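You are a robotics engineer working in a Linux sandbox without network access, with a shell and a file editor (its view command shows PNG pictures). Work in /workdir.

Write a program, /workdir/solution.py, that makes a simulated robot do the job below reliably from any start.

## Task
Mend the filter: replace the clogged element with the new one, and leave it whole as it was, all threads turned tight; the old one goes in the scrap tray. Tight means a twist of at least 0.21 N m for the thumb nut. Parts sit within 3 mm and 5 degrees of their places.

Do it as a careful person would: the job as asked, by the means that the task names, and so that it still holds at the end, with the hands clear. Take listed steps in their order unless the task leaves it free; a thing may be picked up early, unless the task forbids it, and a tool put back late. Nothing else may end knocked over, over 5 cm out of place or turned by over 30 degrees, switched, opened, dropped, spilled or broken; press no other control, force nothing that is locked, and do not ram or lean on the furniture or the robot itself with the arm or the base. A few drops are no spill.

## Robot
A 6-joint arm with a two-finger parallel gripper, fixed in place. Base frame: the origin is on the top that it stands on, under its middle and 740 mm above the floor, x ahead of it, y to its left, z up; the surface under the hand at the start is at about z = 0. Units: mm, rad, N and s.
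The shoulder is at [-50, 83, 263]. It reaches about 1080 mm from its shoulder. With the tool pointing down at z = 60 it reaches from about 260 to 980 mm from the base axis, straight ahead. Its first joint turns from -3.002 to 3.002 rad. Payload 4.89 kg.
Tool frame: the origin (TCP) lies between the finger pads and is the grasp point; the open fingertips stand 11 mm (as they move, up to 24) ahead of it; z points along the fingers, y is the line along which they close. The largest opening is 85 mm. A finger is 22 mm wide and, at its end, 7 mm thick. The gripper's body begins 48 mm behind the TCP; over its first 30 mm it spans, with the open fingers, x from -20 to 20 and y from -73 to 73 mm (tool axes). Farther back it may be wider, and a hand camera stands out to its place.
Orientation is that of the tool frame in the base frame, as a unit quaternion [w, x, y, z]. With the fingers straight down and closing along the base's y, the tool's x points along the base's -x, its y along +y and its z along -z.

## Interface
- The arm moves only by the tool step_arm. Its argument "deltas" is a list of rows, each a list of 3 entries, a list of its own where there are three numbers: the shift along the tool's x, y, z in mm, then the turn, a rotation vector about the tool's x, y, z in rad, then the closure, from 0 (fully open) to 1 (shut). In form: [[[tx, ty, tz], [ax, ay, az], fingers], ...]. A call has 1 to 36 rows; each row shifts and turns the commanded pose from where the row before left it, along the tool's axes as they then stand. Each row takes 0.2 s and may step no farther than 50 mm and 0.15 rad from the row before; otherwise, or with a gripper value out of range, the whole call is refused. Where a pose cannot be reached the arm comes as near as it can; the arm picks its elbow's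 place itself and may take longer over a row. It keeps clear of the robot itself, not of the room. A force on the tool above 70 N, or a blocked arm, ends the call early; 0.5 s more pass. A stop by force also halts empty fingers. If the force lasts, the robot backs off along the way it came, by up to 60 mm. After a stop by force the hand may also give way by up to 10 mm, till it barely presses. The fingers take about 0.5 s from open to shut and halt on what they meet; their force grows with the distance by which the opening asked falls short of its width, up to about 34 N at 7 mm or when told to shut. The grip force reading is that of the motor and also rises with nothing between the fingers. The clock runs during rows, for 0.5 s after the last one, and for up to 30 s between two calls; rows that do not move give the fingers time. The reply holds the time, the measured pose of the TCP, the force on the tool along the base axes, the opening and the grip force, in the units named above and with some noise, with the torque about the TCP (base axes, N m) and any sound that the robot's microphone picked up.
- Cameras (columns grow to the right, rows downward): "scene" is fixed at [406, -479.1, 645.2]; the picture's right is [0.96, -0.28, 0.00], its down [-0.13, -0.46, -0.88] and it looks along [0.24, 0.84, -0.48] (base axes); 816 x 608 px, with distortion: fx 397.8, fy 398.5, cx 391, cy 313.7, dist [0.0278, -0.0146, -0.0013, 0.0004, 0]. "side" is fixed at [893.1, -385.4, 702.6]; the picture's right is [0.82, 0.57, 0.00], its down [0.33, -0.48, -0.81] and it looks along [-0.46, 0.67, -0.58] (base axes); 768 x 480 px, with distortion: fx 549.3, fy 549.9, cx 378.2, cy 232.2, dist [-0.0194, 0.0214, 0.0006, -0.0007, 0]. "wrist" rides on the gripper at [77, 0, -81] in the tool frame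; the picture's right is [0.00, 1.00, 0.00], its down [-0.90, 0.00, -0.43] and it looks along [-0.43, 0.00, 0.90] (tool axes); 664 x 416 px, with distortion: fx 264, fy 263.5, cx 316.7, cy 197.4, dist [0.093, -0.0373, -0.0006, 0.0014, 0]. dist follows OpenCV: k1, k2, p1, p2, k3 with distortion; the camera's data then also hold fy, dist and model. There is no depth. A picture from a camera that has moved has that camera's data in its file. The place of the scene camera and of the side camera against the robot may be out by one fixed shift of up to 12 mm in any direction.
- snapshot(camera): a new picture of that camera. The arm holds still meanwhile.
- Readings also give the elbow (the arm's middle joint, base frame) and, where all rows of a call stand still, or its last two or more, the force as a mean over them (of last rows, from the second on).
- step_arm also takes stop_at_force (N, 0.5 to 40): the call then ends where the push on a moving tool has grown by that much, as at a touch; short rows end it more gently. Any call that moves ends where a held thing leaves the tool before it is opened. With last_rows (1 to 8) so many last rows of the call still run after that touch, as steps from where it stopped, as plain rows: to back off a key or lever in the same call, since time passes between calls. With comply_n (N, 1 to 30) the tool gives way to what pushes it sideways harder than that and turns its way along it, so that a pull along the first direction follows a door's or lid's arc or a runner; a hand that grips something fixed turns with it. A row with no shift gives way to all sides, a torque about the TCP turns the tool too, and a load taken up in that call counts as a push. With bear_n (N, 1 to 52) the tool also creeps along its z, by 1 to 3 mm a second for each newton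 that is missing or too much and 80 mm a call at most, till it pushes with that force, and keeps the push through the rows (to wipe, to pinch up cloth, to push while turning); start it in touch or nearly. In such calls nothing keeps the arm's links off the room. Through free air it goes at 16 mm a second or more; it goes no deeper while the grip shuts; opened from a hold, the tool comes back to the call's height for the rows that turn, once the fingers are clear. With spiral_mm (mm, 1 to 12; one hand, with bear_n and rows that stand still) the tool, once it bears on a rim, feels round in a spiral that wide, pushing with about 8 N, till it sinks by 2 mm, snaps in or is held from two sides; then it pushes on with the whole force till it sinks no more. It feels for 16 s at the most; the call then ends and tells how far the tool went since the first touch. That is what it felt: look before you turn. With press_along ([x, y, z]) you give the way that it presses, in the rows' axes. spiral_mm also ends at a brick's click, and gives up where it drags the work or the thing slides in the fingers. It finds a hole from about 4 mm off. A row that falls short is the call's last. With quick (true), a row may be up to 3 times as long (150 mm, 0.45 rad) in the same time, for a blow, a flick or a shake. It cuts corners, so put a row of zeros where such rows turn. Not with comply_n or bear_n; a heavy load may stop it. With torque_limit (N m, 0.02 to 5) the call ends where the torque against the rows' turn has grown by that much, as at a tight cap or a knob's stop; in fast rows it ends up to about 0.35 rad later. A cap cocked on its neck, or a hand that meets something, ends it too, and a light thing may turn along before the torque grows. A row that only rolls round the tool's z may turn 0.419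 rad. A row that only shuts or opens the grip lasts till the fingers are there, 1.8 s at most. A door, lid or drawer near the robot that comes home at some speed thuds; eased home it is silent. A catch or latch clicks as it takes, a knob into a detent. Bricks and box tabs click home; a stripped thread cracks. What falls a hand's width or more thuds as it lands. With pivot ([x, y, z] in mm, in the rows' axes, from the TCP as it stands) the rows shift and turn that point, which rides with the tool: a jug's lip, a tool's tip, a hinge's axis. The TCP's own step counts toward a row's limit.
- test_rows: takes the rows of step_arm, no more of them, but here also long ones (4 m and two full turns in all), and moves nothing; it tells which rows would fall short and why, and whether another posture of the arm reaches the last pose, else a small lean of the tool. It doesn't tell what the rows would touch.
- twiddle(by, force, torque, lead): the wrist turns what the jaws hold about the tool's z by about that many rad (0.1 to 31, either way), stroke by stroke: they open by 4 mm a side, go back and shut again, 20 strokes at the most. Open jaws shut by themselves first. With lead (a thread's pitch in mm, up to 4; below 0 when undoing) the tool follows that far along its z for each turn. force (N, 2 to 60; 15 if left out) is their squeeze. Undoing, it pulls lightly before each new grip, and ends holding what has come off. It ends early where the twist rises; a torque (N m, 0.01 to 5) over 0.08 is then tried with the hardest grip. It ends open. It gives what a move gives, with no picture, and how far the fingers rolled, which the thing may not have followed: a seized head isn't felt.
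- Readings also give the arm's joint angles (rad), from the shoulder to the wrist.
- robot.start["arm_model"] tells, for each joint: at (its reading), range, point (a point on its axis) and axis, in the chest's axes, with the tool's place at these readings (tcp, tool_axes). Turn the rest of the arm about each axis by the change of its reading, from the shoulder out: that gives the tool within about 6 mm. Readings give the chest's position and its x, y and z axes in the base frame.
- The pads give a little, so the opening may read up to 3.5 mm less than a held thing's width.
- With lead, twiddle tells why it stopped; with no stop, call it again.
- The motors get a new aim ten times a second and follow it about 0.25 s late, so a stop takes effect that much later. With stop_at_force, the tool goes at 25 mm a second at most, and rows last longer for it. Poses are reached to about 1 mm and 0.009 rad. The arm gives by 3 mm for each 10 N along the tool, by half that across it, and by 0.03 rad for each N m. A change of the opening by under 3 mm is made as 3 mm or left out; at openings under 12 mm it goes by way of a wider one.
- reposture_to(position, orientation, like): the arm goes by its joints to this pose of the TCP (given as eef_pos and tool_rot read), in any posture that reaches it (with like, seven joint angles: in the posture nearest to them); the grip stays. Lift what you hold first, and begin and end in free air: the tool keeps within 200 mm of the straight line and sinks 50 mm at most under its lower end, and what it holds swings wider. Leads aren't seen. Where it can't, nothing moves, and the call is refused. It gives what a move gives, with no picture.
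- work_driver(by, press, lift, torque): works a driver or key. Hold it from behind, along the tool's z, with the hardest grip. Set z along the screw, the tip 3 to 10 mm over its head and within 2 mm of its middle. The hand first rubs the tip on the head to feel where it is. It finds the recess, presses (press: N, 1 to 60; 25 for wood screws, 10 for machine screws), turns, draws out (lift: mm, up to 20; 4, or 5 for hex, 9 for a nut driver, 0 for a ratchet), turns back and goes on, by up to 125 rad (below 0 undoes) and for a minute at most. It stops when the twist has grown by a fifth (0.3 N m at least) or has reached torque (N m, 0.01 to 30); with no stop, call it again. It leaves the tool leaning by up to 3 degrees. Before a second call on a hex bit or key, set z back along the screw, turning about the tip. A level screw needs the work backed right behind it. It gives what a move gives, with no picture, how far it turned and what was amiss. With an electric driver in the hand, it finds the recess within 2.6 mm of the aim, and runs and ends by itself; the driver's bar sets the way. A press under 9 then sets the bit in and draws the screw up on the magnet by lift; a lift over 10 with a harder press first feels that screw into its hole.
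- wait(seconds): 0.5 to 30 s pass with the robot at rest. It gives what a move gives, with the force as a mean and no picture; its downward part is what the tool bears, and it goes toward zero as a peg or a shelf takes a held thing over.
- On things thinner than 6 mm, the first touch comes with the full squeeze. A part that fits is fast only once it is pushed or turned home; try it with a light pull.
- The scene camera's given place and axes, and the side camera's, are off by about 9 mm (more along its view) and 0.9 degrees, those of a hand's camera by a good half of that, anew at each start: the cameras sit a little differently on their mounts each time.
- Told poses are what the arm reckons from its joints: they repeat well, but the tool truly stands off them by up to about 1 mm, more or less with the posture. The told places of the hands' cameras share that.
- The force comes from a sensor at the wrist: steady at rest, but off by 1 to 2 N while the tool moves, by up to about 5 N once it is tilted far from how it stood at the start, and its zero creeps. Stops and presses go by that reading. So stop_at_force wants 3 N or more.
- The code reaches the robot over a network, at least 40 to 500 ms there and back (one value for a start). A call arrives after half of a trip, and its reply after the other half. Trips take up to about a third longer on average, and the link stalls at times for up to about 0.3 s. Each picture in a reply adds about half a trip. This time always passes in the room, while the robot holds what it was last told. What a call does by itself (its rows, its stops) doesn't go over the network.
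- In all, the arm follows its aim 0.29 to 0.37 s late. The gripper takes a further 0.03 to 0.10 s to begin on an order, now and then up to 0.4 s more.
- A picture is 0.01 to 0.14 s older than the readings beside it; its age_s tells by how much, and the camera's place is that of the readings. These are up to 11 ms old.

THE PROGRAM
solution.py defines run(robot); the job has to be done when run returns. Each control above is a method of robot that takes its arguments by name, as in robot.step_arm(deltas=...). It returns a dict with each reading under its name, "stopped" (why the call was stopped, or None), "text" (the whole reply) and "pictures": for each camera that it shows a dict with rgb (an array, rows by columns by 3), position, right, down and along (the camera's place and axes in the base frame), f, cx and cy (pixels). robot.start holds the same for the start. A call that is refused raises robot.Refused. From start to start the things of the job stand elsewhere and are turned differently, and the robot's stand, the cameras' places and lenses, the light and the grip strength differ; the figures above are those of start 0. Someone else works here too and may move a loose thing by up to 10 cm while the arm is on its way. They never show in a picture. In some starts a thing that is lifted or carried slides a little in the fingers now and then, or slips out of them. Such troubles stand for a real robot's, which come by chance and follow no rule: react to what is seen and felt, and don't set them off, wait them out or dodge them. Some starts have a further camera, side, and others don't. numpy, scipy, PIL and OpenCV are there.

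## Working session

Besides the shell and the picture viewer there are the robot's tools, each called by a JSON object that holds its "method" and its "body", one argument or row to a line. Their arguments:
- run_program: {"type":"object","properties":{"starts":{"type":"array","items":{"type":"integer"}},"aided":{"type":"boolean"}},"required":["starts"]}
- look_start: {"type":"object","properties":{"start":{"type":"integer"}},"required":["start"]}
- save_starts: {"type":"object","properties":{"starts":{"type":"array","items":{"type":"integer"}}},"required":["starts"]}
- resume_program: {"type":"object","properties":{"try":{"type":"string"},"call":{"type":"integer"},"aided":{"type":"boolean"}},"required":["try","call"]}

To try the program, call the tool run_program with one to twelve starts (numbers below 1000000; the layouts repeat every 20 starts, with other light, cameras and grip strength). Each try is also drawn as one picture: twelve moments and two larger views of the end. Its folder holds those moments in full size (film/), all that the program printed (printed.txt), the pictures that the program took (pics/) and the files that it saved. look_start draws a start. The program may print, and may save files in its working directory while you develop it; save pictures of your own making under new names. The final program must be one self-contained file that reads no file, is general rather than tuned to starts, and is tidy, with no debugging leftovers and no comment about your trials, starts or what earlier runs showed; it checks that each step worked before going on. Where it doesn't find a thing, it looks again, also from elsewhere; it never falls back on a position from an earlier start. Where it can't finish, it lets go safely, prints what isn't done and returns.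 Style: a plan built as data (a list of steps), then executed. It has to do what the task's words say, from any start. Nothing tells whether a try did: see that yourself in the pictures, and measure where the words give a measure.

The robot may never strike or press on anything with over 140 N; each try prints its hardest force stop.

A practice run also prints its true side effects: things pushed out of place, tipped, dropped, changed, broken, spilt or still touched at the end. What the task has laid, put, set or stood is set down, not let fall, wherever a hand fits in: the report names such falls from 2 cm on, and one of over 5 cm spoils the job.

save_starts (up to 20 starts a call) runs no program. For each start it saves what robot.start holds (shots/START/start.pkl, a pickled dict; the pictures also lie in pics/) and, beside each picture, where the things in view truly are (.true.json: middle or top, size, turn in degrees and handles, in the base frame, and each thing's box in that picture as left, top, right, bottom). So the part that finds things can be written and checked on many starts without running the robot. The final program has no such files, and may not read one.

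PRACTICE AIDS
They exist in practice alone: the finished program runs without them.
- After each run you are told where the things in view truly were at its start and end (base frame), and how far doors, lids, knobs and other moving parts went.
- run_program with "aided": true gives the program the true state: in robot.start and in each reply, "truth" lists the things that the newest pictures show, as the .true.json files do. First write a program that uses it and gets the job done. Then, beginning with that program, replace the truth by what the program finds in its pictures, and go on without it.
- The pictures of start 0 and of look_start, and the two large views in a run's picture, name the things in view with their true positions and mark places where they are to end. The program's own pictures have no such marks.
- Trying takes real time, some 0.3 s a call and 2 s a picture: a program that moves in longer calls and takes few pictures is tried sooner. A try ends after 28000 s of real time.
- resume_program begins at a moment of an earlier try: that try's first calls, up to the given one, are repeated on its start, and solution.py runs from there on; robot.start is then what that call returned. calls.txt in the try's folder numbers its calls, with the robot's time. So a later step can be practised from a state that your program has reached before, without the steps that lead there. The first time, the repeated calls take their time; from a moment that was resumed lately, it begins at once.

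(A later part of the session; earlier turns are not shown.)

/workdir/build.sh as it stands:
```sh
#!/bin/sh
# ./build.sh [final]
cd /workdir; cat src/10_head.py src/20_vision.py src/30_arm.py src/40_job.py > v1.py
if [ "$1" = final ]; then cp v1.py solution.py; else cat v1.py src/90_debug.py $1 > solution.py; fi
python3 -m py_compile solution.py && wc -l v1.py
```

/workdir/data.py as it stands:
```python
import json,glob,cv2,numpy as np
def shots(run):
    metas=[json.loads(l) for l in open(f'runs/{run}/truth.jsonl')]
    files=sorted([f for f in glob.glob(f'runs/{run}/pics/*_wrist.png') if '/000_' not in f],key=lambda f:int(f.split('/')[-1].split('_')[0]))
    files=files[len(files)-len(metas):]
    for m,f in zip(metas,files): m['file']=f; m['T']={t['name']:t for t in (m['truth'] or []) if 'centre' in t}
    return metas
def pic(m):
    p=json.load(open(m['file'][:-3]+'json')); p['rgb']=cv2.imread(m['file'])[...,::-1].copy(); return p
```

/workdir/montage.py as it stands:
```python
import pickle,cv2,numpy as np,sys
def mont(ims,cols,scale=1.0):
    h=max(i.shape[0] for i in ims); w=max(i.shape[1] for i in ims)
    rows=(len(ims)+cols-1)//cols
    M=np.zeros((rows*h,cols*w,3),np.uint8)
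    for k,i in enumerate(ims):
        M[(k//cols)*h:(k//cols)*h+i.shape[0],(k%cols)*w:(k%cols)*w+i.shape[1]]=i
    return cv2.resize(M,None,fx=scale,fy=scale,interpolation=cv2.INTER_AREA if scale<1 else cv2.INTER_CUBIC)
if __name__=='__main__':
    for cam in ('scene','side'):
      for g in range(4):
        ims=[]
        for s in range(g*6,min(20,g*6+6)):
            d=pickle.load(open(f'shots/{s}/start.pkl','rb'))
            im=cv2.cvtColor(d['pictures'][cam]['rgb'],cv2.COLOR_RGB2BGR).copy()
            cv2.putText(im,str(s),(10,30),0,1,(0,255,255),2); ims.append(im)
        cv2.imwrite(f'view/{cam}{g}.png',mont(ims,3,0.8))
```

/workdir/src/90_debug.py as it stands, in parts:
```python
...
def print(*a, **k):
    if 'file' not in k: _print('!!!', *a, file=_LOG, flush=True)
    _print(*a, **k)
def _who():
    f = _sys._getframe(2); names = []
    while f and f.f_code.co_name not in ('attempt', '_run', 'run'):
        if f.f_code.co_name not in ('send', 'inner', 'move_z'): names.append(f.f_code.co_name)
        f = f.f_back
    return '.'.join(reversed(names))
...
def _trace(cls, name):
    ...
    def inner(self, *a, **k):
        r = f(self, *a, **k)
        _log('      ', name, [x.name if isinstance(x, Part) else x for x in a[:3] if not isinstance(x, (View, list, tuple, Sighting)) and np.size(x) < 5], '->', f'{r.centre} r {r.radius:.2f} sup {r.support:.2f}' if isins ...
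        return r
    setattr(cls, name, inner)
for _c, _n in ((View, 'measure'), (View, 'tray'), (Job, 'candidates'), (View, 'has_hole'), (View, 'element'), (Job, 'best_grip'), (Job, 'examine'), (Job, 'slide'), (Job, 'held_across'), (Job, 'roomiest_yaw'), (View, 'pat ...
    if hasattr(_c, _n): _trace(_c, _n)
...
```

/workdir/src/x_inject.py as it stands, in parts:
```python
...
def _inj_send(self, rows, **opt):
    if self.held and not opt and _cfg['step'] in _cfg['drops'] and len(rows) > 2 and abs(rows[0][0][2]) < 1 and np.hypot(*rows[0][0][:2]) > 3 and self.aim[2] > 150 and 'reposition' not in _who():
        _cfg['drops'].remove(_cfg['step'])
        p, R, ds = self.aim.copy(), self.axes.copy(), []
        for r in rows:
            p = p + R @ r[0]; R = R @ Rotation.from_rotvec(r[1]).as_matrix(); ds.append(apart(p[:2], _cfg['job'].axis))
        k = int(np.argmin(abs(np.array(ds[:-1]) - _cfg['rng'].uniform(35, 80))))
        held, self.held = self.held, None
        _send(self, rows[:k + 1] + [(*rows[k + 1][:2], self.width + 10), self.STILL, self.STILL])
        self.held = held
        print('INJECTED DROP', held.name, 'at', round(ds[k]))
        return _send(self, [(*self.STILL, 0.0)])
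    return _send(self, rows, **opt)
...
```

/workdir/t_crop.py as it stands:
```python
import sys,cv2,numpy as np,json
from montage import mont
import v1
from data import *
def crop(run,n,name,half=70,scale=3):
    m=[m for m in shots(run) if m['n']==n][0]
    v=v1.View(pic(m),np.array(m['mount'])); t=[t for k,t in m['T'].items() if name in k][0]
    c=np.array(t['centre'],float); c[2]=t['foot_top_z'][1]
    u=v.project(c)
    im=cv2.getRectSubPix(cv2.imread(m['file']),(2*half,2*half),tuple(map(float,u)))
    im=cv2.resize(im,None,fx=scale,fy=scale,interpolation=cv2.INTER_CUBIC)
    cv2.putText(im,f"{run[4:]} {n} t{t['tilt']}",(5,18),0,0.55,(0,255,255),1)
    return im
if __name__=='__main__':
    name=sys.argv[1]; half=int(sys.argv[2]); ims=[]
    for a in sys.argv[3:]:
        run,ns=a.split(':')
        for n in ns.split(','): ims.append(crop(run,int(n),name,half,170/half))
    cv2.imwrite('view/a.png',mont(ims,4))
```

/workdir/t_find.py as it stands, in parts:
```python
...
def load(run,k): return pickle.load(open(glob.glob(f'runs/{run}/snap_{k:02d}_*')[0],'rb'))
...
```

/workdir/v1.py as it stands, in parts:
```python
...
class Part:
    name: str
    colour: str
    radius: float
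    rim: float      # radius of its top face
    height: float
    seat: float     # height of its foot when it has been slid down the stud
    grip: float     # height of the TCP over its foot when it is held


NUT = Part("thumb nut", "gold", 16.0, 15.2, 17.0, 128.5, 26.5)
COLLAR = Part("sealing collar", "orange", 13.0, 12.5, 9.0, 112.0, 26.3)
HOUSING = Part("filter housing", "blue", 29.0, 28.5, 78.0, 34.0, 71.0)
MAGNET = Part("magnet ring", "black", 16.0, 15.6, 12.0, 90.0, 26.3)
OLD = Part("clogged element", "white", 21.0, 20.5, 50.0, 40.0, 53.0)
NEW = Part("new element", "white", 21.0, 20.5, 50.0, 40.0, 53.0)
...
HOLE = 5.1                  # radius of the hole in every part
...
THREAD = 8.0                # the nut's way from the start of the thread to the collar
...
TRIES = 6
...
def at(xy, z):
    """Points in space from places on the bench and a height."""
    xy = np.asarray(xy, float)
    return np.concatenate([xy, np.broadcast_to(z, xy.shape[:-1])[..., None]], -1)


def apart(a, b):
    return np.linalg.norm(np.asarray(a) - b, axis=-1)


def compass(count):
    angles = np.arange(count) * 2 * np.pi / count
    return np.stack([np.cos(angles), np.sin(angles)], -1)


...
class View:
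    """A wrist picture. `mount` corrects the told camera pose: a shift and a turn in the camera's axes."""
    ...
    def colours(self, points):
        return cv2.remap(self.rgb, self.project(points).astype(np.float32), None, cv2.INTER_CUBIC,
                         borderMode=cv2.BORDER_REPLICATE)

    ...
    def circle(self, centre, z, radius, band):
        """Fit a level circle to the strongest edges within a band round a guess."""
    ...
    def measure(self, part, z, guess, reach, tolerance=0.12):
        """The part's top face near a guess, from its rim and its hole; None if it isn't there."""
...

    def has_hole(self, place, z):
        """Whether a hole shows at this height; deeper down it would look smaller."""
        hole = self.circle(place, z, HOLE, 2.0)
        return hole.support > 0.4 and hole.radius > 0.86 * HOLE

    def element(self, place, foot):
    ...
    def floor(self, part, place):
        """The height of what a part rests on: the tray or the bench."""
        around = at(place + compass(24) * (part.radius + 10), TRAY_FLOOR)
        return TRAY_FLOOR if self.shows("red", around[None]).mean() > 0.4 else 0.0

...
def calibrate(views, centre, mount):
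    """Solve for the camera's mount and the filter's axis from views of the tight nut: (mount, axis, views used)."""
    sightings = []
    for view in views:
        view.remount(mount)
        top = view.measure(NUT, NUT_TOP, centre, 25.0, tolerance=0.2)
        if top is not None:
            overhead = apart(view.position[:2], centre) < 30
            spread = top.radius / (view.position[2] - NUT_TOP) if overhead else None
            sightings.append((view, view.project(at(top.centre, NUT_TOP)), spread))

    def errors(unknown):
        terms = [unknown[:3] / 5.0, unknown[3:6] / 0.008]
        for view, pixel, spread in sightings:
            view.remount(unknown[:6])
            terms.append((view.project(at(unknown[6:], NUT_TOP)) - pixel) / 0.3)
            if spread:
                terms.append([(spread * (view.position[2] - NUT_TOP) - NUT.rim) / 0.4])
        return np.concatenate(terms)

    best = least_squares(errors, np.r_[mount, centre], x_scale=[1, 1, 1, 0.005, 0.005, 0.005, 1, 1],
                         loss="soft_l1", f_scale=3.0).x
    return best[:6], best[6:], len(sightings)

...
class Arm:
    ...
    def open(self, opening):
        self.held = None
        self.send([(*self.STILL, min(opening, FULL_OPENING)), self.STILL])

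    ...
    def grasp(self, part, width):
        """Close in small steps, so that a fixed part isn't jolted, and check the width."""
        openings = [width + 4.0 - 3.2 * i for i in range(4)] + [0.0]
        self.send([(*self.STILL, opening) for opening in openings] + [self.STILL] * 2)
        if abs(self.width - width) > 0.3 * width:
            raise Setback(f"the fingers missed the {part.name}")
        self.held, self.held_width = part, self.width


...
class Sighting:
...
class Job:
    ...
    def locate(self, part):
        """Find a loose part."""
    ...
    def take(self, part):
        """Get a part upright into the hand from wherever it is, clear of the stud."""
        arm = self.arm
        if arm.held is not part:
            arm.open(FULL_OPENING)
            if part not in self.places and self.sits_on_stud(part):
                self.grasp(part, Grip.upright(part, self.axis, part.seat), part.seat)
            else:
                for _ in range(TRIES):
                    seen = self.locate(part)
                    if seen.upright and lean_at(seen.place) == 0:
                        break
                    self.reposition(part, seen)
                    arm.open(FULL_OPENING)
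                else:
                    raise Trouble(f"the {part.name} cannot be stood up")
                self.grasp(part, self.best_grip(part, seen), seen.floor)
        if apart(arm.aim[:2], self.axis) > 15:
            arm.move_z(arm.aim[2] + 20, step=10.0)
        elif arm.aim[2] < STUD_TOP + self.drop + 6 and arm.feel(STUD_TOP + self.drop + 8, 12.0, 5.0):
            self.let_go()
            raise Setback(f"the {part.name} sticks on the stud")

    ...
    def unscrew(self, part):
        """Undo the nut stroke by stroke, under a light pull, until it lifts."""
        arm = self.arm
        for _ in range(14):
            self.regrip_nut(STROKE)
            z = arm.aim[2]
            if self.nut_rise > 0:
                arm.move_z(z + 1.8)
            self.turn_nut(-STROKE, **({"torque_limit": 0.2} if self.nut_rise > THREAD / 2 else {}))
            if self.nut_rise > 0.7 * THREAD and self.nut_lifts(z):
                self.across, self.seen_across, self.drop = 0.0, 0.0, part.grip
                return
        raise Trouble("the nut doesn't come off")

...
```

View /workdir/view/a.png

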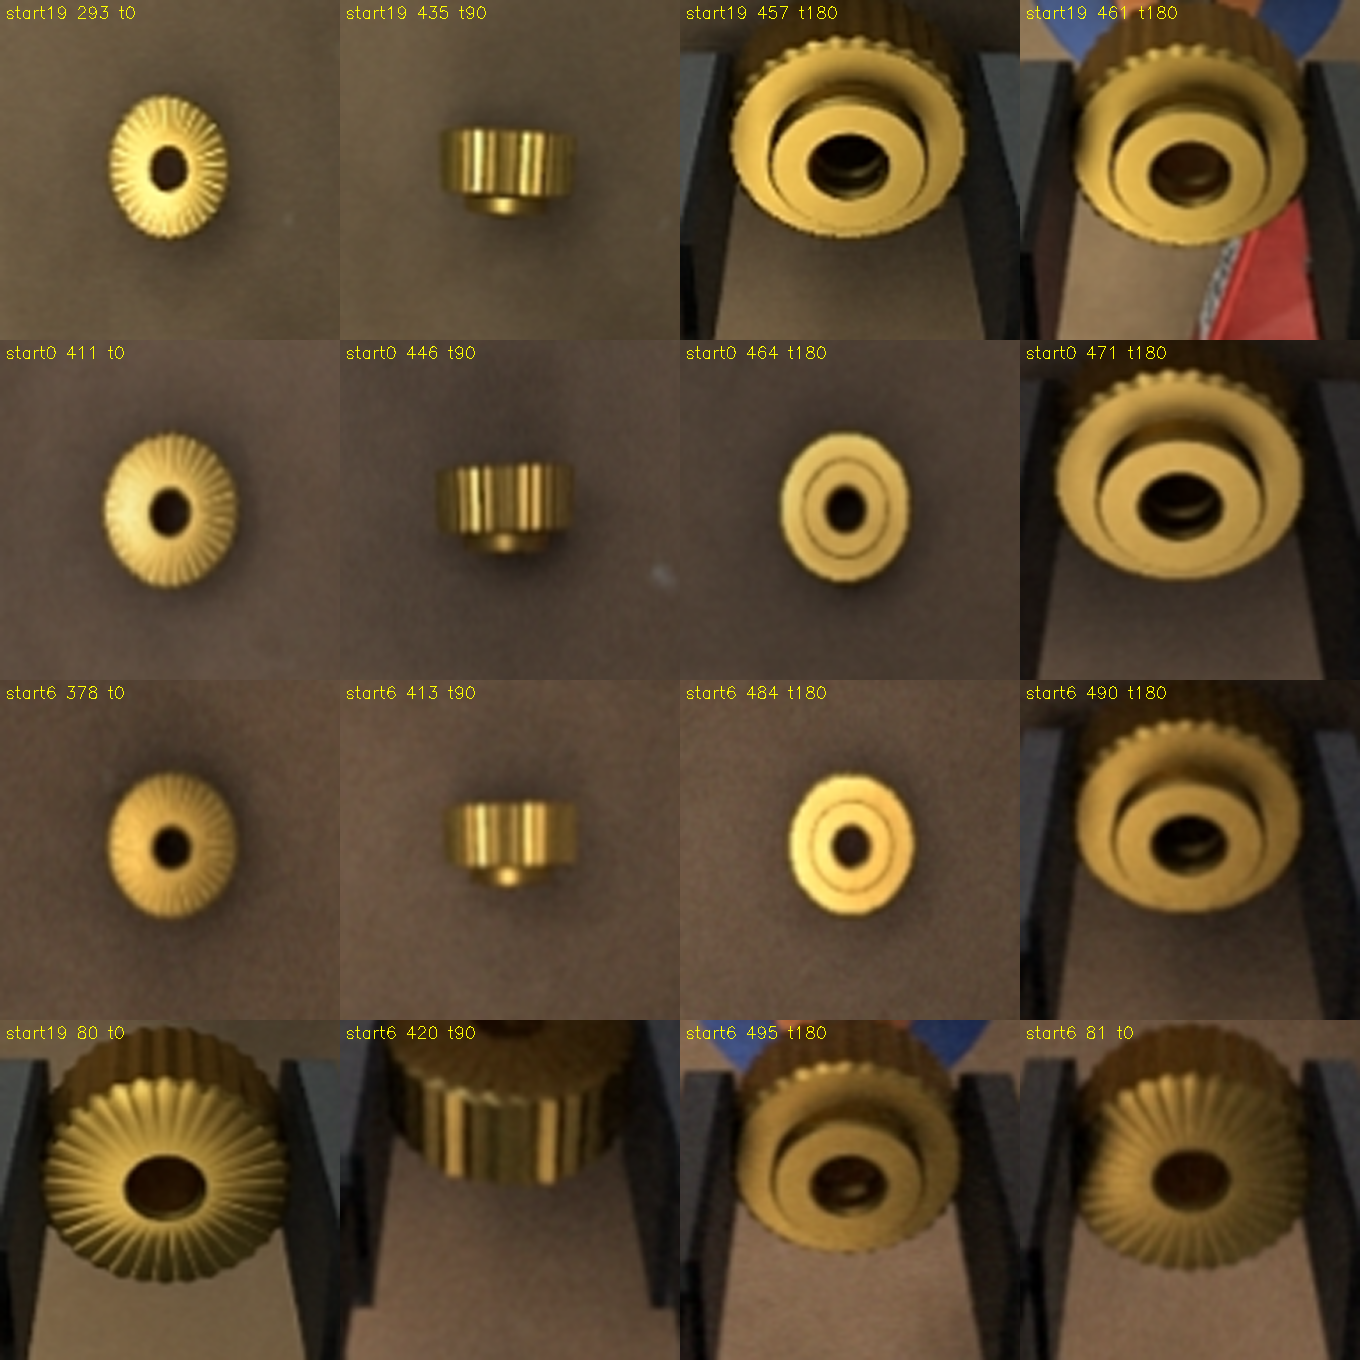

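```bash
cd /workdir; ./build.sh >/dev/null; cat > t_pose.py <<'E'
import sys,glob,os,pickle,numpy as np,v1
from v1 import *
from data import *
from multiprocessing import Pool
np.set_printoptions(precision=2,suppress=True,linewidth=200)
PARTS=[NUT,COLLAR,HOUSING,MAGNET,OLD,NEW]
def do(run):
    out=[]
    try: ms=shots(run)
    except Exception as e: return out
    final=np.array(ms[-1]['mount']); last={}
    for m in ms:
        last.update(m['T'])
        p=json.load(open(m['file'][:-3]+'json')); pos=np.array(p['position'])
        for part in PARTS:
            t=m['T'].get(part.name)
            if not t or m['held'] or t['foot_top_z'][0]>10 or t['foot_top_z'][0]<-10: continue
            if apart(pos[:2],t['centre'][:2])>45 or pos[2]>320: continue
            v=View(pic(m),final); z=part.height
            top=v.measure(part,z,np.array(t['centre'][:2]),25.0)
            if top is None: out.append((run,m['n'],part.name,t['tilt'],None)); continue
            hole=v.circle(top.centre,z,HOLE,2.0)
            radii=np.arange(0,part.radius+2,0.5)
            prof=np.log(v.colours(at(top.centre+compass(48)[:,None]*radii[None,:,None],z)).clip(0)+6)
            out.append((run,m['n'],part.name,t['tilt'],dict(r=top.radius,s=top.support,hr=hole.radius,hs=hole.support,prof=prof,off=apart(pos[:2],t['centre'][:2]))))
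    return out
if __name__=='__main__':
    runs=[os.path.basename(r) for r in sorted(glob.glob('runs/01[3-9]_*')+glob.glob('runs/02*'))]
    with Pool(8) as P: R=sum(P.map(do,runs),[])
    pickle.dump(R,open('pose.pkl','wb'))
    print(len(R))
E
nproc; time python3 t_pose.py; cat > t_pose2.py <<'E'
import pickle,numpy as np
from v1 import *
np.set_printoptions(precision=2,suppress=True,linewidth=220)
R=pickle.load(open('pose.pkl','rb'))
for part in [NUT,COLLAR,HOUSING,MAGNET,OLD,NEW]:
  for cls in (0,180,90):
    rs=[r for r in R if r[2]==part.name and (abs(r[3]-cls)<20 or cls==90 and 20<=r[3]<=160)]
    ok=[r[4] for r in rs if r[4]]
    print(part.name,cls,len(rs),len(ok))
    if not ok: continue
    def con(d):
        P=d['prof']; face=np.median(P[:,14:int(2*(part.rim-2))].reshape(-1,3),0); c=np.median(P[:,:5].reshape(-1,3),0)
        return np.linalg.norm(face-c)
    for k,f in dict(r=lambda d:d['r']/part.rim,s=lambda d:d['s'],hr=lambda d:d['hr'],hs=lambda d:d['hs'],con=con).items():
        x=[f(d) for d in ok]; print('    ',k,np.percentile(x,[0,10,50,90,100]))
E
python3 t_pose2.py
```

```text
2multiprocessing.pool.RemoteTraceback: 
"""
Traceback (most recent call last):
  File "/workdir/t_pose.py", line 11, in do
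    final=np.array(ms[-1]['mount']); last={}
                   ~~^^^^
IndexError: list index out of range
"""

The above exception was the direct cause of the following exception:

Traceback (most recent call last):
  File "/workdir/t_pose.py", line 29, in <module>
    with Pool(8) as P: R=sum(P.map(do,runs),[])
                             ~~~~~^^^^^^^^^
IndexError: list index out of range

real	0m6.037s
user	0m10.609s
sys	0m0.875s
Traceback (most recent call last):
  File "/workdir/t_pose2.py", line 4, in <module>
    R=pickle.load(open('pose.pkl','rb'))
                  ~~~~^^^^^^^^^^^^^^^^^
FileNotFoundError: [Errno 2] No such file or directory: 'pose.pkl'
```

```bash
cd /workdir; sed -i "s/    final=np.array(ms\[-1\]/    if not ms: return out\n    final=np.array(ms[-1]/; s/Pool(8)/Pool(2)/" t_pose.py; time python3 t_pose.py; python3 t_pose2.py
```

```text
233
thumb nut 0 34 34
     r [0.98 0.98 0.98 0.99 1.  ]
     s [0.93 0.99 1.   1.   1.  ]
     hr [4.64 4.74 4.82 4.95 4.98]
     hs [1. 1. 1. 1. 1.]
     con [2.52 2.66 2.85 3.43 4.  ]
thumb nut 180 8 8
     r [0.96 0.96 0.96 0.97 0.97]
     s [1. 1. 1. 1. 1.]
     hr [4.64 4.65 4.77 4.87 4.87]
     hs [1. 1. 1. 1. 1.]
     con [2.66 2.9  3.5  4.18 4.24]
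thumb nut 90 6 5
     r [0.91 0.92 0.94 1.01 1.04]
     s [0.43 0.44 0.48 0.52 0.53]
     hr [4.04 4.19 5.66 5.78 5.79]
     hs [0.37 0.42 0.53 0.61 0.63]
     con [0.42 0.52 1.12 1.67 1.72]
sealing collar 0 29 29
     r [0.98 0.99 1.   1.   1.01]
     s [0.68 1.   1.   1.   1.  ]
     hr [4.73 4.88 4.97 5.09 5.11]
     hs [0.71 1.   1.   1.   1.  ]
     con [2.   2.07 2.23 2.41 2.69]
sealing collar 180 4 4
     r [0.99 0.99 0.99 0.99 0.99]
     s [1. 1. 1. 1. 1.]
     hr [5.   5.01 5.11 5.17 5.18]
     hs [1. 1. 1. 1. 1.]
     con [1.95 1.95 2.03 2.12 2.13]
sealing collar 90 0 0
filter housing 0 37 37
     r [0.99 0.99 1.   1.   1.01]
     s [0.6  0.98 1.   1.   1.  ]
     hr [4.34 4.38 4.51 5.18 5.34]
     hs [0.63 0.7  0.83 0.97 1.  ]
     con [3.72 4.32 4.88 5.09 5.25]
filter housing 180 3 3
     r [1. 1. 1. 1. 1.]
     s [0.83 0.86 0.96 0.96 0.97]
     hr [4.33 4.35 4.42 4.57 4.6 ]
     hs [0.74 0.78 0.93 0.99 1.  ]
     con [0.62 0.7  1.   1.12 1.15]
filter housing 90 8 0
magnet ring 0 38 38
     r [1.   1.   1.01 1.04 1.05]
     s [0.52 0.77 0.85 0.94 0.97]
     hr [4.89 4.99 5.15 5.27 5.29]
     hs [0.97 1.   1.   1.   1.  ]
     con [0.76 0.9  1.12 1.37 1.57]
magnet ring 180 1 1
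     r [1.01 1.01 1.01 1.01 1.01]
     s [0.92 0.92 0.92 0.92 0.92]
     hr [5.19 5.19 5.19 5.19 5.19]
     hs [1. 1. 1. 1. 1.]
     con [1.08 1.08 1.08 1.08 1.08]
magnet ring 90 0 0
clogged element 0 4 4
     r [1.   1.01 1.02 1.02 1.03]
     s [0.83 0.88 1.   1.   1.  ]
     hr [4.99 4.99 5.02 5.11 5.14]
     hs [1. 1. 1. 1. 1.]
     con [3.37 3.92 5.34 6.1  6.36]
clogged element 180 1 1
     r [1. 1. 1. 1. 1.]
     s [1. 1. 1. 1. 1.]
     hr [4.75 4.75 4.75 4.75 4.75]
     hs [1. 1. 1. 1. 1.]
     con [5.4 5.4 5.4 5.4 5.4]
clogged element 90 5 0
new element 0 41 41
     r [0.99 1.   1.   1.01 1.01]
     s [0.64 1.   1.   1.   1.  ]
     hr [4.79 4.91 4.96 5.09 5.2 ]
     hs [0.68 1.   1.   1.   1.  ]
     con [3.11 3.6  5.4  5.9  6.02]
new element 180 3 3
     r [1. 1. 1. 1. 1.]
     s [1. 1. 1. 1. 1.]
     hr [4.99 5.01 5.07 5.09 5.1 ]
     hs [1. 1. 1. 1. 1.]
     con [4.8  4.81 4.87 5.66 5.86]
new element 90 11 0
real	0m5.960s
user	0m10.200s
sys	0m0.434s
```

```bash
cd /workdir; cat > t_pose3.py <<'E'
import pickle,numpy as np
from v1 import *
np.set_printoptions(precision=2,suppress=True,linewidth=220)
R=pickle.load(open('pose.pkl','rb'))
for r in R:
    d=r[4]
    if d and d['s']+d['hs']<1.65: print(r[:4],round(d['s'],2),round(d['hs'],2),round(d['off']))
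for name,g in (('thumb nut',(9,11.5)),('filter housing',(20,24))):
  for cls in (0,180):
    xs=[]
    for r in R:
        if r[2]==name and abs(r[3]-cls)<20 and r[4]:
            L=r[4]['prof'][...,1]
            if name=='thumb nut':
                p=L.mean(0); x=min(p[i]-(p[i-4]+p[i+4])/2 for i in range(18,23))
                if cls==180 or len(xs)<6: print(r[:4],p[12:30]-p[14])
            else:
                p=np.median(L,0); x=p[44]-p[54]
                if cls==180 or len(xs)<3: print(r[:4],p[36:58]-p[54])
            xs.append(x)
    print(name,cls,np.sort(xs))
E
python3 t_pose3.py
```

```text
('013_start2', 271, 'filter housing', 0) 1.0 0.64 2
('013_start8', 136, 'sealing collar', 0) 0.68 0.71 45
('015_start11', 164, 'filter housing', 0) 0.6 0.64 42
('015_start12', 217, 'filter housing', 0) 1.0 0.63 3
('015_start4', 206, 'filter housing', 0) 0.68 0.71 26
('017_start11', 164, 'new element', 0) 0.64 0.68 33
('017_start7', 204, 'magnet ring', 0) 0.52 1.0 41
('017_start9', 194, 'new element', 0) 0.7 0.71 40
('018_start1', 123, 'filter housing', 180) 0.83 0.74 2
('018_start19', 435, 'thumb nut', 90) 0.53 0.57 1
('018_start6', 413, 'thumb nut', 90) 0.49 0.37 1
('018_start6', 431, 'thumb nut', 90) 0.43 0.51 2
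('018_start6', 448, 'thumb nut', 90) 0.46 0.53 3
('018_start6', 466, 'thumb nut', 90) 0.48 0.63 2
('013_start11', 318, 'thumb nut', 0) [ 0.    0.02  0.   -0.01 -0.03 -0.04 -0.06 -0.08 -0.1  -0.12 -0.14 -0.16 -0.18 -0.21 -0.23 -0.26 -0.3  -0.42]
('013_start13', 302, 'thumb nut', 0) [ 0.04  0.03  0.   -0.03 -0.05 -0.06 -0.08 -0.1  -0.12 -0.15 -0.18 -0.21 -0.24 -0.26 -0.29 -0.31 -0.34 -0.46]
('013_start2', 323, 'thumb nut', 0) [ 0.06  0.02  0.   -0.01 -0.03 -0.06 -0.07 -0.09 -0.11 -0.13 -0.16 -0.2  -0.23 -0.25 -0.28 -0.3  -0.32 -0.42]
('013_start3', 308, 'thumb nut', 0) [ 0.01  0.02  0.   -0.01 -0.02 -0.04 -0.06 -0.08 -0.09 -0.11 -0.13 -0.15 -0.17 -0.18 -0.2  -0.22 -0.25 -0.36]
('013_start5', 304, 'thumb nut', 0) [-0.01  0.01  0.   -0.02 -0.04 -0.05 -0.07 -0.08 -0.09 -0.11 -0.13 -0.15 -0.18 -0.19 -0.21 -0.23 -0.27 -0.38]
('013_start7', 307, 'thumb nut', 0) [ 0.02  0.02  0.   -0.02 -0.03 -0.05 -0.07 -0.08 -0.11 -0.13 -0.15 -0.17 -0.2  -0.22 -0.24 -0.26 -0.31 -0.41]
thumb nut 0 [-0.01 -0.01 -0.01 -0.01 -0.   -0.   -0.   -0.   -0.   -0.   -0.   -0.   -0.   -0.   -0.   -0.    0.    0.    0.    0.    0.    0.    0.    0.    0.    0.    0.    0.    0.01  0.01  0.01  0.01  0.01  0.01]
('017_start7', 179, 'thumb nut', 180) [-0.04 -0.    0.   -0.   -0.01 -0.04 -0.12 -0.21 -0.2  -0.12 -0.05 -0.04 -0.03 -0.03 -0.03 -0.05 -0.15 -0.37]
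('017_start7', 192, 'thumb nut', 180) [-0.06 -0.01  0.   -0.   -0.02 -0.07 -0.13 -0.17 -0.15 -0.09 -0.04 -0.01  0.    0.01 -0.   -0.04 -0.14 -0.32]
('017_start7', 202, 'thumb nut', 180) [-0.05 -0.01  0.   -0.   -0.02 -0.05 -0.12 -0.18 -0.16 -0.09 -0.04 -0.02 -0.01 -0.01 -0.02 -0.05 -0.15 -0.36]
('018_start0', 464, 'thumb nut', 180) [ 0.01  0.01  0.    0.    0.01  0.01 -0.11 -0.32 -0.26 -0.06  0.02  0.03  0.03  0.04  0.06  0.09  0.04 -0.26]
('018_start0', 479, 'thumb nut', 180) [ 0.02  0.01  0.    0.    0.01  0.   -0.12 -0.35 -0.3  -0.07  0.    0.01  0.01  0.02  0.05  0.08  0.04 -0.26]
('018_start0', 493, 'thumb nut', 180) [ 0.02  0.01  0.    0.    0.02  0.   -0.12 -0.32 -0.27 -0.06  0.02  0.02  0.02  0.04  0.06  0.08  0.05 -0.25]
('018_start0', 507, 'thumb nut', 180) [ 0.02  0.01  0.    0.    0.01 -0.   -0.12 -0.31 -0.26 -0.06  0.03  0.03  0.03  0.04  0.07  0.09  0.05 -0.25]
('018_start6', 484, 'thumb nut', 180) [-0.01  0.    0.   -0.   -0.   -0.03 -0.11 -0.23 -0.22 -0.12 -0.05 -0.03 -0.03 -0.02 -0.01 -0.01 -0.08 -0.31]
thumb nut 180 [-0.35 -0.34 -0.33 -0.32 -0.21 -0.19 -0.17 -0.17]
('013_start11', 267, 'filter housing', 0) [ 0.01  0.01  0.    0.   -0.   -0.   -0.   -0.01 -0.01  0.01  0.   -0.   -0.01 -0.01 -0.02 -0.01 -0.   -0.01  0.   -0.01 -0.07 -0.17]
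('013_start13', 250, 'filter housing', 0) [ 0.01  0.   -0.01 -0.   -0.01 -0.01 -0.   -0.01 -0.01 -0.01 -0.02 -0.01 -0.01 -0.02 -0.02 -0.02 -0.02 -0.01  0.   -0.04 -0.18 -0.28]
('013_start2', 271, 'filter housing', 0) [ 0.02  0.01  0.   -0.   -0.    0.01  0.01  0.    0.01  0.    0.01  0.    0.    0.    0.01  0.   -0.01 -0.    0.    0.01 -0.04 -0.28]
filter housing 0 [-0.02 -0.01 -0.01 -0.01 -0.01 -0.01 -0.01 -0.01 -0.01 -0.   -0.    0.    0.    0.    0.    0.01  0.01  0.01  0.01  0.01  0.01  0.01  0.01  0.01  0.01  0.02  0.02  0.02  0.02  0.02  0.02  0.02  0.02  0.02  0.02  0.02
  0.03]
('018_start1', 123, 'filter housing', 180) [-0.99 -1.15 -1.25 -1.19 -1.2  -1.18 -1.13 -1.1  -1.07 -1.05 -1.04 -1.09 -1.06 -0.94 -0.62 -0.44 -0.15 -0.04  0.   -0.01 -0.11 -0.32]
('018_start17', 136, 'filter housing', 180) [-1.08 -1.11 -1.15 -1.13 -1.11 -1.12 -1.1  -1.06 -1.02 -1.03 -0.98 -0.97 -0.92 -0.75 -0.53 -0.35 -0.15 -0.04  0.   -0.03 -0.08 -0.16]
('018_start4', 282, 'filter housing', 180) [-0.96 -1.   -1.07 -1.1  -1.13 -1.13 -1.12 -1.09 -1.07 -1.07 -1.05 -1.02 -1.01 -0.86 -0.61 -0.41 -0.2  -0.05  0.   -0.01 -0.09 -0.22]
filter housing 180 [-1.07 -1.07 -1.02]
```

```bash
cd /workdir; cat > t_inv.py <<'E'
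import pickle,cv2,glob,os
from t_crop import *
ims=[]
for run in [os.path.basename(r) for r in sorted(glob.glob('runs/01[3-9]_*'))]:
    try: ms=shots(run)
    except: continue
    for m in ms:
        for k in ('sealing collar','magnet ring'):
            t=m['T'].get(k)
            if t and ('grasp' in m['who'] or 'slide' in m['who']) and m['held']==k and (t['tilt']>150 or run=='018_start17'): ims.append(crop(run,m['n'],k,50,3.4))
print(len(ims)); cv2.imwrite('view/a.png',mont(ims[:16],4))
E
python3 t_inv.py
```

```text
4
```

View /workdir/view/a.png

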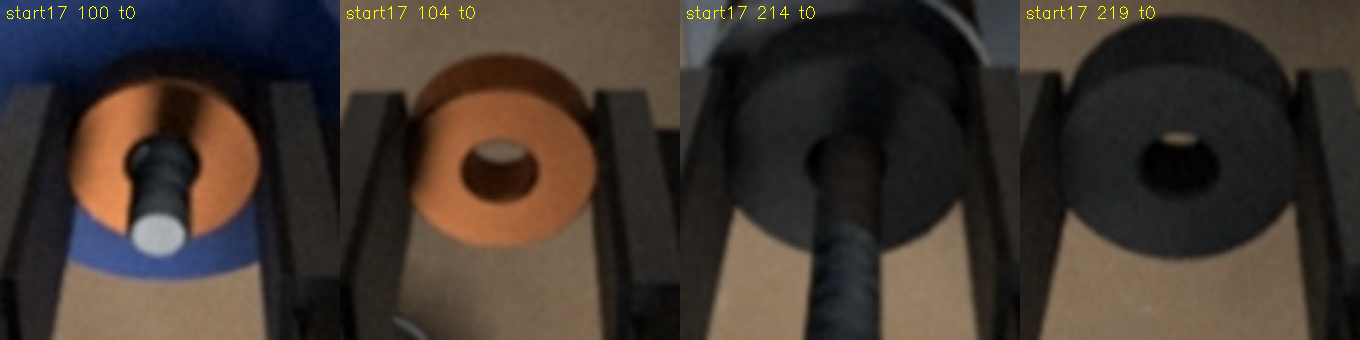

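```bash
cd /workdir; python3 - <<'E'
import pickle
from t_crop import *
R=pickle.load(open('pose.pkl','rb')); ims=[]
for k in ('sealing collar','magnet ring','new element'):
    a=[r for r in R if r[2]==k and r[3]>160][:2]; b=[r for r in R if r[2]==k and r[3]<10 and r[0][:3]=='017'][:4-len(a)]
    for r in a+b: ims.append(crop(r[0],r[1],k,34 if 'el' not in k else 50,5 if 'el' not in k else 3.4))
cv2.imwrite('view/a.png',mont(ims,4))
E
```

```text
(no output)
```

View /workdir/view/a.png

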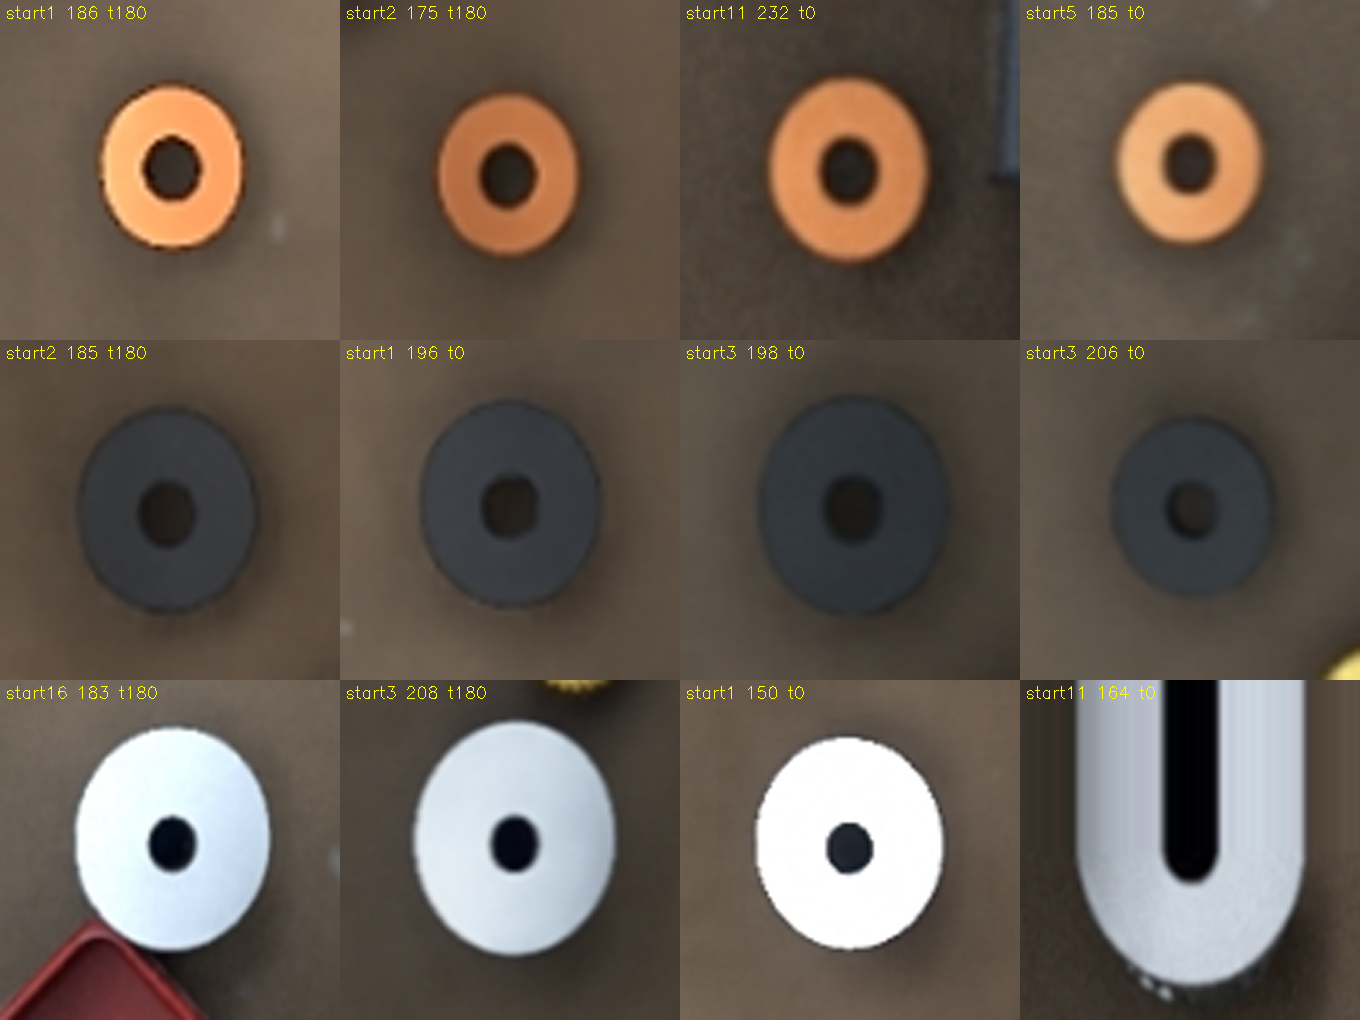

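```bash
cd /workdir; tail -32 runs/018_start0/log.txt | cut -c1-260; cat runs/018_start0/printed.txt | tail -20
```

```text
653 t 1380.5 screw_down.park.set_down.let_go.open._inj_send 2  p [392.5, 269.5, 31.9] F [0.68, 0.01, 1.32] T [0.03, 0.06, -0.01] w 45.9 j6 0.358 
654 t 1382.0 screw_down.park.set_down.let_go.move._inj_send 2  p [392.5, 269.7, 61.6] F [1.0, 0.0, 0.8] T [0.01, 0.11, -0.01] w 45.9 j6 0.358 
655 t 1384.0 screw_down.park.travel.travel.move._inj_send 5  p [392.0, 269.3, 185.7] F [0.4, 0.0, 0.8] T [0.01, 0.05, -0.01] w 45.9 j6 0.358 
656 t 1384.0 SNAP screw_down.park.look 
       measure ['thumb nut', 17.0, array([392.05, 269.6 ])] -> [389.84 269.69] r 14.71 sup 1.00
!!! Setback: the nut didn't run down its thread; trying again.
657 t 1386.7 screw_down.regrip_nut.reach_nut.hover.travel.travel.move._inj_send 4  p [500.1, 188.3, 185.5] F [0.3, 0.1, 1.3] T [-0.02, 0.0, -0.01] w 54.0 j6 0.115 
658 t 1388.0 screw_down.regrip_nut.reach_nut.hover.travel.travel.move._inj_send 1  p [499.8, 188.9, 176.0] F [0.9, 0.2, 1.3] T [-0.01, 0.09, -0.02] w 54.0 j6 0.117 
659 t 1390.1 screw_down.regrip_nut.reach_nut.close_on.feel._inj_send 5 {'stop_at_force': 5.0} p [500.1, 189.6, 153.9] F [0.5, 0.0, 1.3] T [0.01, 0.01, -0.01] w 54.0 j6 0.119 
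660 t 1393.0 screw_down.regrip_nut.reach_nut.close_on.grasp._inj_send 7  p [500.0, 189.7, 153.9] F [0.39, -0.09, 1.59] T [-0.16, 0.08, 0.07] w 7.6 j6 0.119 
!!! Setback: the fingers missed the thumb nut; trying again.
661 t 1394.7 screw_down.regrip_nut.open._inj_send 2  p [500.0, 189.7, 153.8] F [0.44, -0.12, 1.41] T [0.04, 0.06, 0.0] w 44.3 j6 0.119 
662 t 1397.2 screw_down.regrip_nut.roll._inj_send 7  p [500.1, 189.7, 153.7] F [0.4, 0.1, 1.4] T [0.0, 0.02, -0.01] w 44.3 j6 -2.698 
663 t 1400.0 screw_down.regrip_nut.grasp._inj_send 7  p [500.2, 189.8, 153.8] F [0.68, 0.12, 1.53] T [0.01, 0.15, 0.12] w 7.3 j6 -2.698 
!!! Setback: the fingers missed the thumb nut; trying again.
664 t 1401.7 screw_down.regrip_nut.open._inj_send 2  p [500.2, 189.8, 153.8] F [0.7, 0.05, 1.4] T [0.0, 0.06, -0.01] w 44.0 j6 -2.698 
665 t 1403.0 screw_down.regrip_nut.roll._inj_send 1  p [500.2, 189.8, 153.8] F [0.6, 0.0, 1.3] T [0.01, 0.05, 0.0] w 44.0 j6 -2.698 
666 t 1405.8 screw_down.regrip_nut.grasp._inj_send 7  p [500.2, 189.8, 153.9] F [0.68, -0.04, 1.56] T [0.18, 0.09, 0.06] w 7.3 j6 -2.7 
!!! Setback: the fingers missed the thumb nut; trying again.
667 t 1407.5 screw_down.regrip_nut.open._inj_send 2  p [500.2, 189.8, 153.9] F [0.7, 0.01, 1.41] T [-0.01, 0.05, -0.01] w 44.0 j6 -2.7 
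668 t 1408.8 screw_down.regrip_nut.roll._inj_send 1  p [500.2, 189.8, 153.9] F [0.77, 0.04, 1.4] T [-0.01, 0.06, -0.01] w 44.0 j6 -2.7 
669 t 1411.6 screw_down.regrip_nut.grasp._inj_send 7  p [500.2, 189.8, 154.0] F [0.79, -0.03, 1.62] T [0.08, 0.09, 0.11] w 7.3 j6 -2.704 
!!! Setback: the fingers missed the thumb nut; trying again.
670 t 1413.3 screw_down.regrip_nut.open._inj_send 2  p [500.2, 189.8, 153.9] F [0.89, 0.03, 1.48] T [0.02, 0.09, -0.01] w 44.0 j6 -2.702 
671 t 1414.6 screw_down.regrip_nut.roll._inj_send 1  p [500.2, 189.8, 153.9] F [0.8, 0.1, 1.5] T [-0.01, 0.08, 0.0] w 44.0 j6 -2.702 
672 t 1417.4 screw_down.regrip_nut.grasp._inj_send 7  p [500.2, 189.8, 154.0] F [0.75, -0.19, 1.62] T [0.15, 0.11, 0.05] w 7.3 j6 -2.697 
!!! Setback: the fingers missed the thumb nut; giving up.
!!! Stopped because it failed too often. Not done: screw_down (thumb nut), tighten (thumb nut), inspect (thumb nut).
===== withdraw [] axis [500.05 189.6 ] mount [-2.    1.19  5.32] [ 0.1  -0.11 -0.26]
673 t 1418.9 withdraw.move._inj_send 4  p [499.7, 188.9, 250.0] F [0.8, -0.5, 1.0] T [0.08, 0.09, -0.01] w 0.0 j6 -2.695 stopped in row 3: the held thing left the tool; the commanded pose is now the measured one
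!!! Setback: the arm was stopped on its way; trying again.
674 t 1420.4 withdraw.move._inj_send 2  p [499.5, 188.5, 299.9] F [0.6, -0.1, 1.0] T [0.03, 0.08, -0.02] w 0.0 j6 -2.695 
INJECT [('park', 'filter housing'), ('fit', 'new element')] ['thumb nut']
INJECTED DROP filter housing at 67
Setback: the filter housing slipped out of the fingers; trying again.
Setback: the new element is no longer where it was; trying again.
INJECTED DROP new element at 42
Setback: the new element slipped out of the fingers; trying again.
FORCED TURN thumb nut
FORCED TURN thumb nut
Setback: the thumb nut isn't well between the fingers; trying again.
Setback: the thumb nut isn't well between the fingers; trying again.
Setback: the thumb nut isn't well between the fingers; trying again.
Setback: the thumb nut isn't well between the fingers; trying again.
Setback: the nut didn't run down its thread; trying again.
Setback: the fingers missed the thumb nut; trying again.
Setback: the fingers missed the thumb nut; trying again.
Setback: the fingers missed the thumb nut; trying again.
Setback: the fingers missed the thumb nut; trying again.
Setback: the fingers missed the thumb nut; giving up.
Stopped because it failed too often. Not done: screw_down (thumb nut), tighten (thumb nut), inspect (thumb nut).
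Setback: the arm was stopped on its way; trying again.
```

```bash
cd /workdir; cp -r src src_v3; python3 - <<'E'
import re
def sub(f,a,b):
    s=open(f).read(); assert s.count(a)==1,(f,a,s.count(a)); open(f,'w').write(s.replace(a,b))
H,V,A,J='src/10_head.py','src/20_vision.py','src/30_arm.py','src/40_job.py'
sub(H,'''    grip: float     # height of the TCP over its foot when it is held
''','''    grip: float     # height of the TCP over its foot when it is held
    step: float = 0.0   # radius of the step in its underside; 0 if its ends are alike
''')
sub(H,'17.0, 128.5, 26.5)','17.0, 128.5, 26.5, step=9.7)')
sub(H,'78.0, 34.0, 71.0)','78.0, 34.0, 71.0, step=23.5)')
sub(V,'''    def has_hole(self, place, z):
        """Whether a hole shows at this height; deeper down it would look smaller."""
        hole = self.circle(place, z, HOLE, 2.0)
        return hole.support > 0.4 and hole.radius > 0.86 * HOLE
''','''    def shows_end(self, top, z):
        """Whether a circle seen from above is the end of a part: a clear rim with a clear hole in it."""
        return top.support + self.circle(top.centre, z, HOLE, 2.0).support > 1.3

    def upside_down(self, part, place, z):
        """Whether the step in a part's underside shows, as a dark ring."""
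        radii = part.step + np.array([-3.0, 0.0, 3.0])
        rings = self.colours(at(place + radii[:, None, None] * compass(48), z))
        inner, ring, outer = np.log(np.maximum(rings, 0) + 6).mean((1, 2))
        return part.step > 0 and ring - (inner + outer) / 2 < -0.07
''')
sub(J,'''        if top is not None:
            holed = near.has_hole(top.centre, z)
            if holed or part is HOUSING and top.support > 0.6:
                return Sighting(top.centre, floor or near.floor(part, top.centre), [near], holed)
''','''        if top is not None and near.shows_end(top, z):
            upright = not near.upside_down(part, top.centre, z)
            return Sighting(top.centre, floor or near.floor(part, top.centre), [near], upright)
''')
sub(J,'''                self.across, self.seen_across, self.drop = 0.0, 0.0, part.grip
''','''                self.nut_rise, self.across, self.seen_across, self.drop = THREAD, 0.0, 0.0, part.grip
''')
sub(J,'''                for _ in range(TRIES):
                    seen = self.locate(part)''','''                for _ in range(8):
                    seen = self.locate(part)''')
sub(A,'''        if abs(self.width - width) > 0.3 * width:
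''','''        if abs(self.width - width) > 0.3 * width:
            self.open(max(self.width, width) + 12)
''')
E
sed -i "s/(View, 'has_hole')/(View, 'shows_end'), (View, 'upside_down')/; s/not in ('send', 'inner', 'move_z')/not in ('send', 'inner', 'move_z', '_inj_send', '_inj_exam')/; s/(View, list, tuple, Sighting))/(View, list, tuple, Sighting, Circle))/" src/90_debug.py
./build.sh; cat > t_pose4.py <<'E'
import pickle
from v1 import *
from data import *
R=pickle.load(open('pose.pkl','rb')); cache={}; res={}
for run,n,name,tilt,d in R:
    if name not in ('thumb nut','filter housing') or not d or d['off']>20: continue
    ms=cache.setdefault(run,shots(run)); m=[m for m in ms if m['n']==n][0]; part=NUT if 'nut' in name else HOUSING
    v=View(pic(m),np.array(ms[-1]['mount'])); z=part.height; top=v.measure(part,z,np.array(m['T'][name]['centre'][:2]),25.)
    radii = part.step + np.array([-3.0, 0.0, 3.0])
    i,r,o=np.log(np.maximum(v.colours(at(top.centre + radii[:, None, None] * compass(48), z)), 0) + 6).mean((1, 2))
    res.setdefault((name,tilt,bool(v.shows_end(top,z)),bool(v.upside_down(part,top.centre,z))),[]).append(round(float(r-(i+o)/2),3))
for k,x in res.items(): print(k,len(x),min(x),max(x))
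E
python3 t_pose4.py
```

```text
1069 v1.py
('filter housing', 0, True, False) 33 -0.01 0.005
('thumb nut', 0, True, False) 29 -0.007 0.03
('thumb nut', 180, True, True) 7 -0.484 -0.2
('filter housing', 180, True, True) 3 -0.481 -0.424
('thumb nut', 90, False, False) 5 -0.048 0.036
```

```bash
cd /workdir; sed -i 's/^SEED, DROPS = .*/SEED, DROPS = 1, 1/; s/uniform(35, 80)/uniform(30, 130)/' src/x_inject.py; sed -i "s/^WEIGHT = .*/WEIGHT = {'new element': 2, 'clogged element': 2, 'filter housing': 1, 'thumb nut': 2}/" src/x_inject.py; ./build.sh src/x_inject.py
```

```text
1069 v1.py
```

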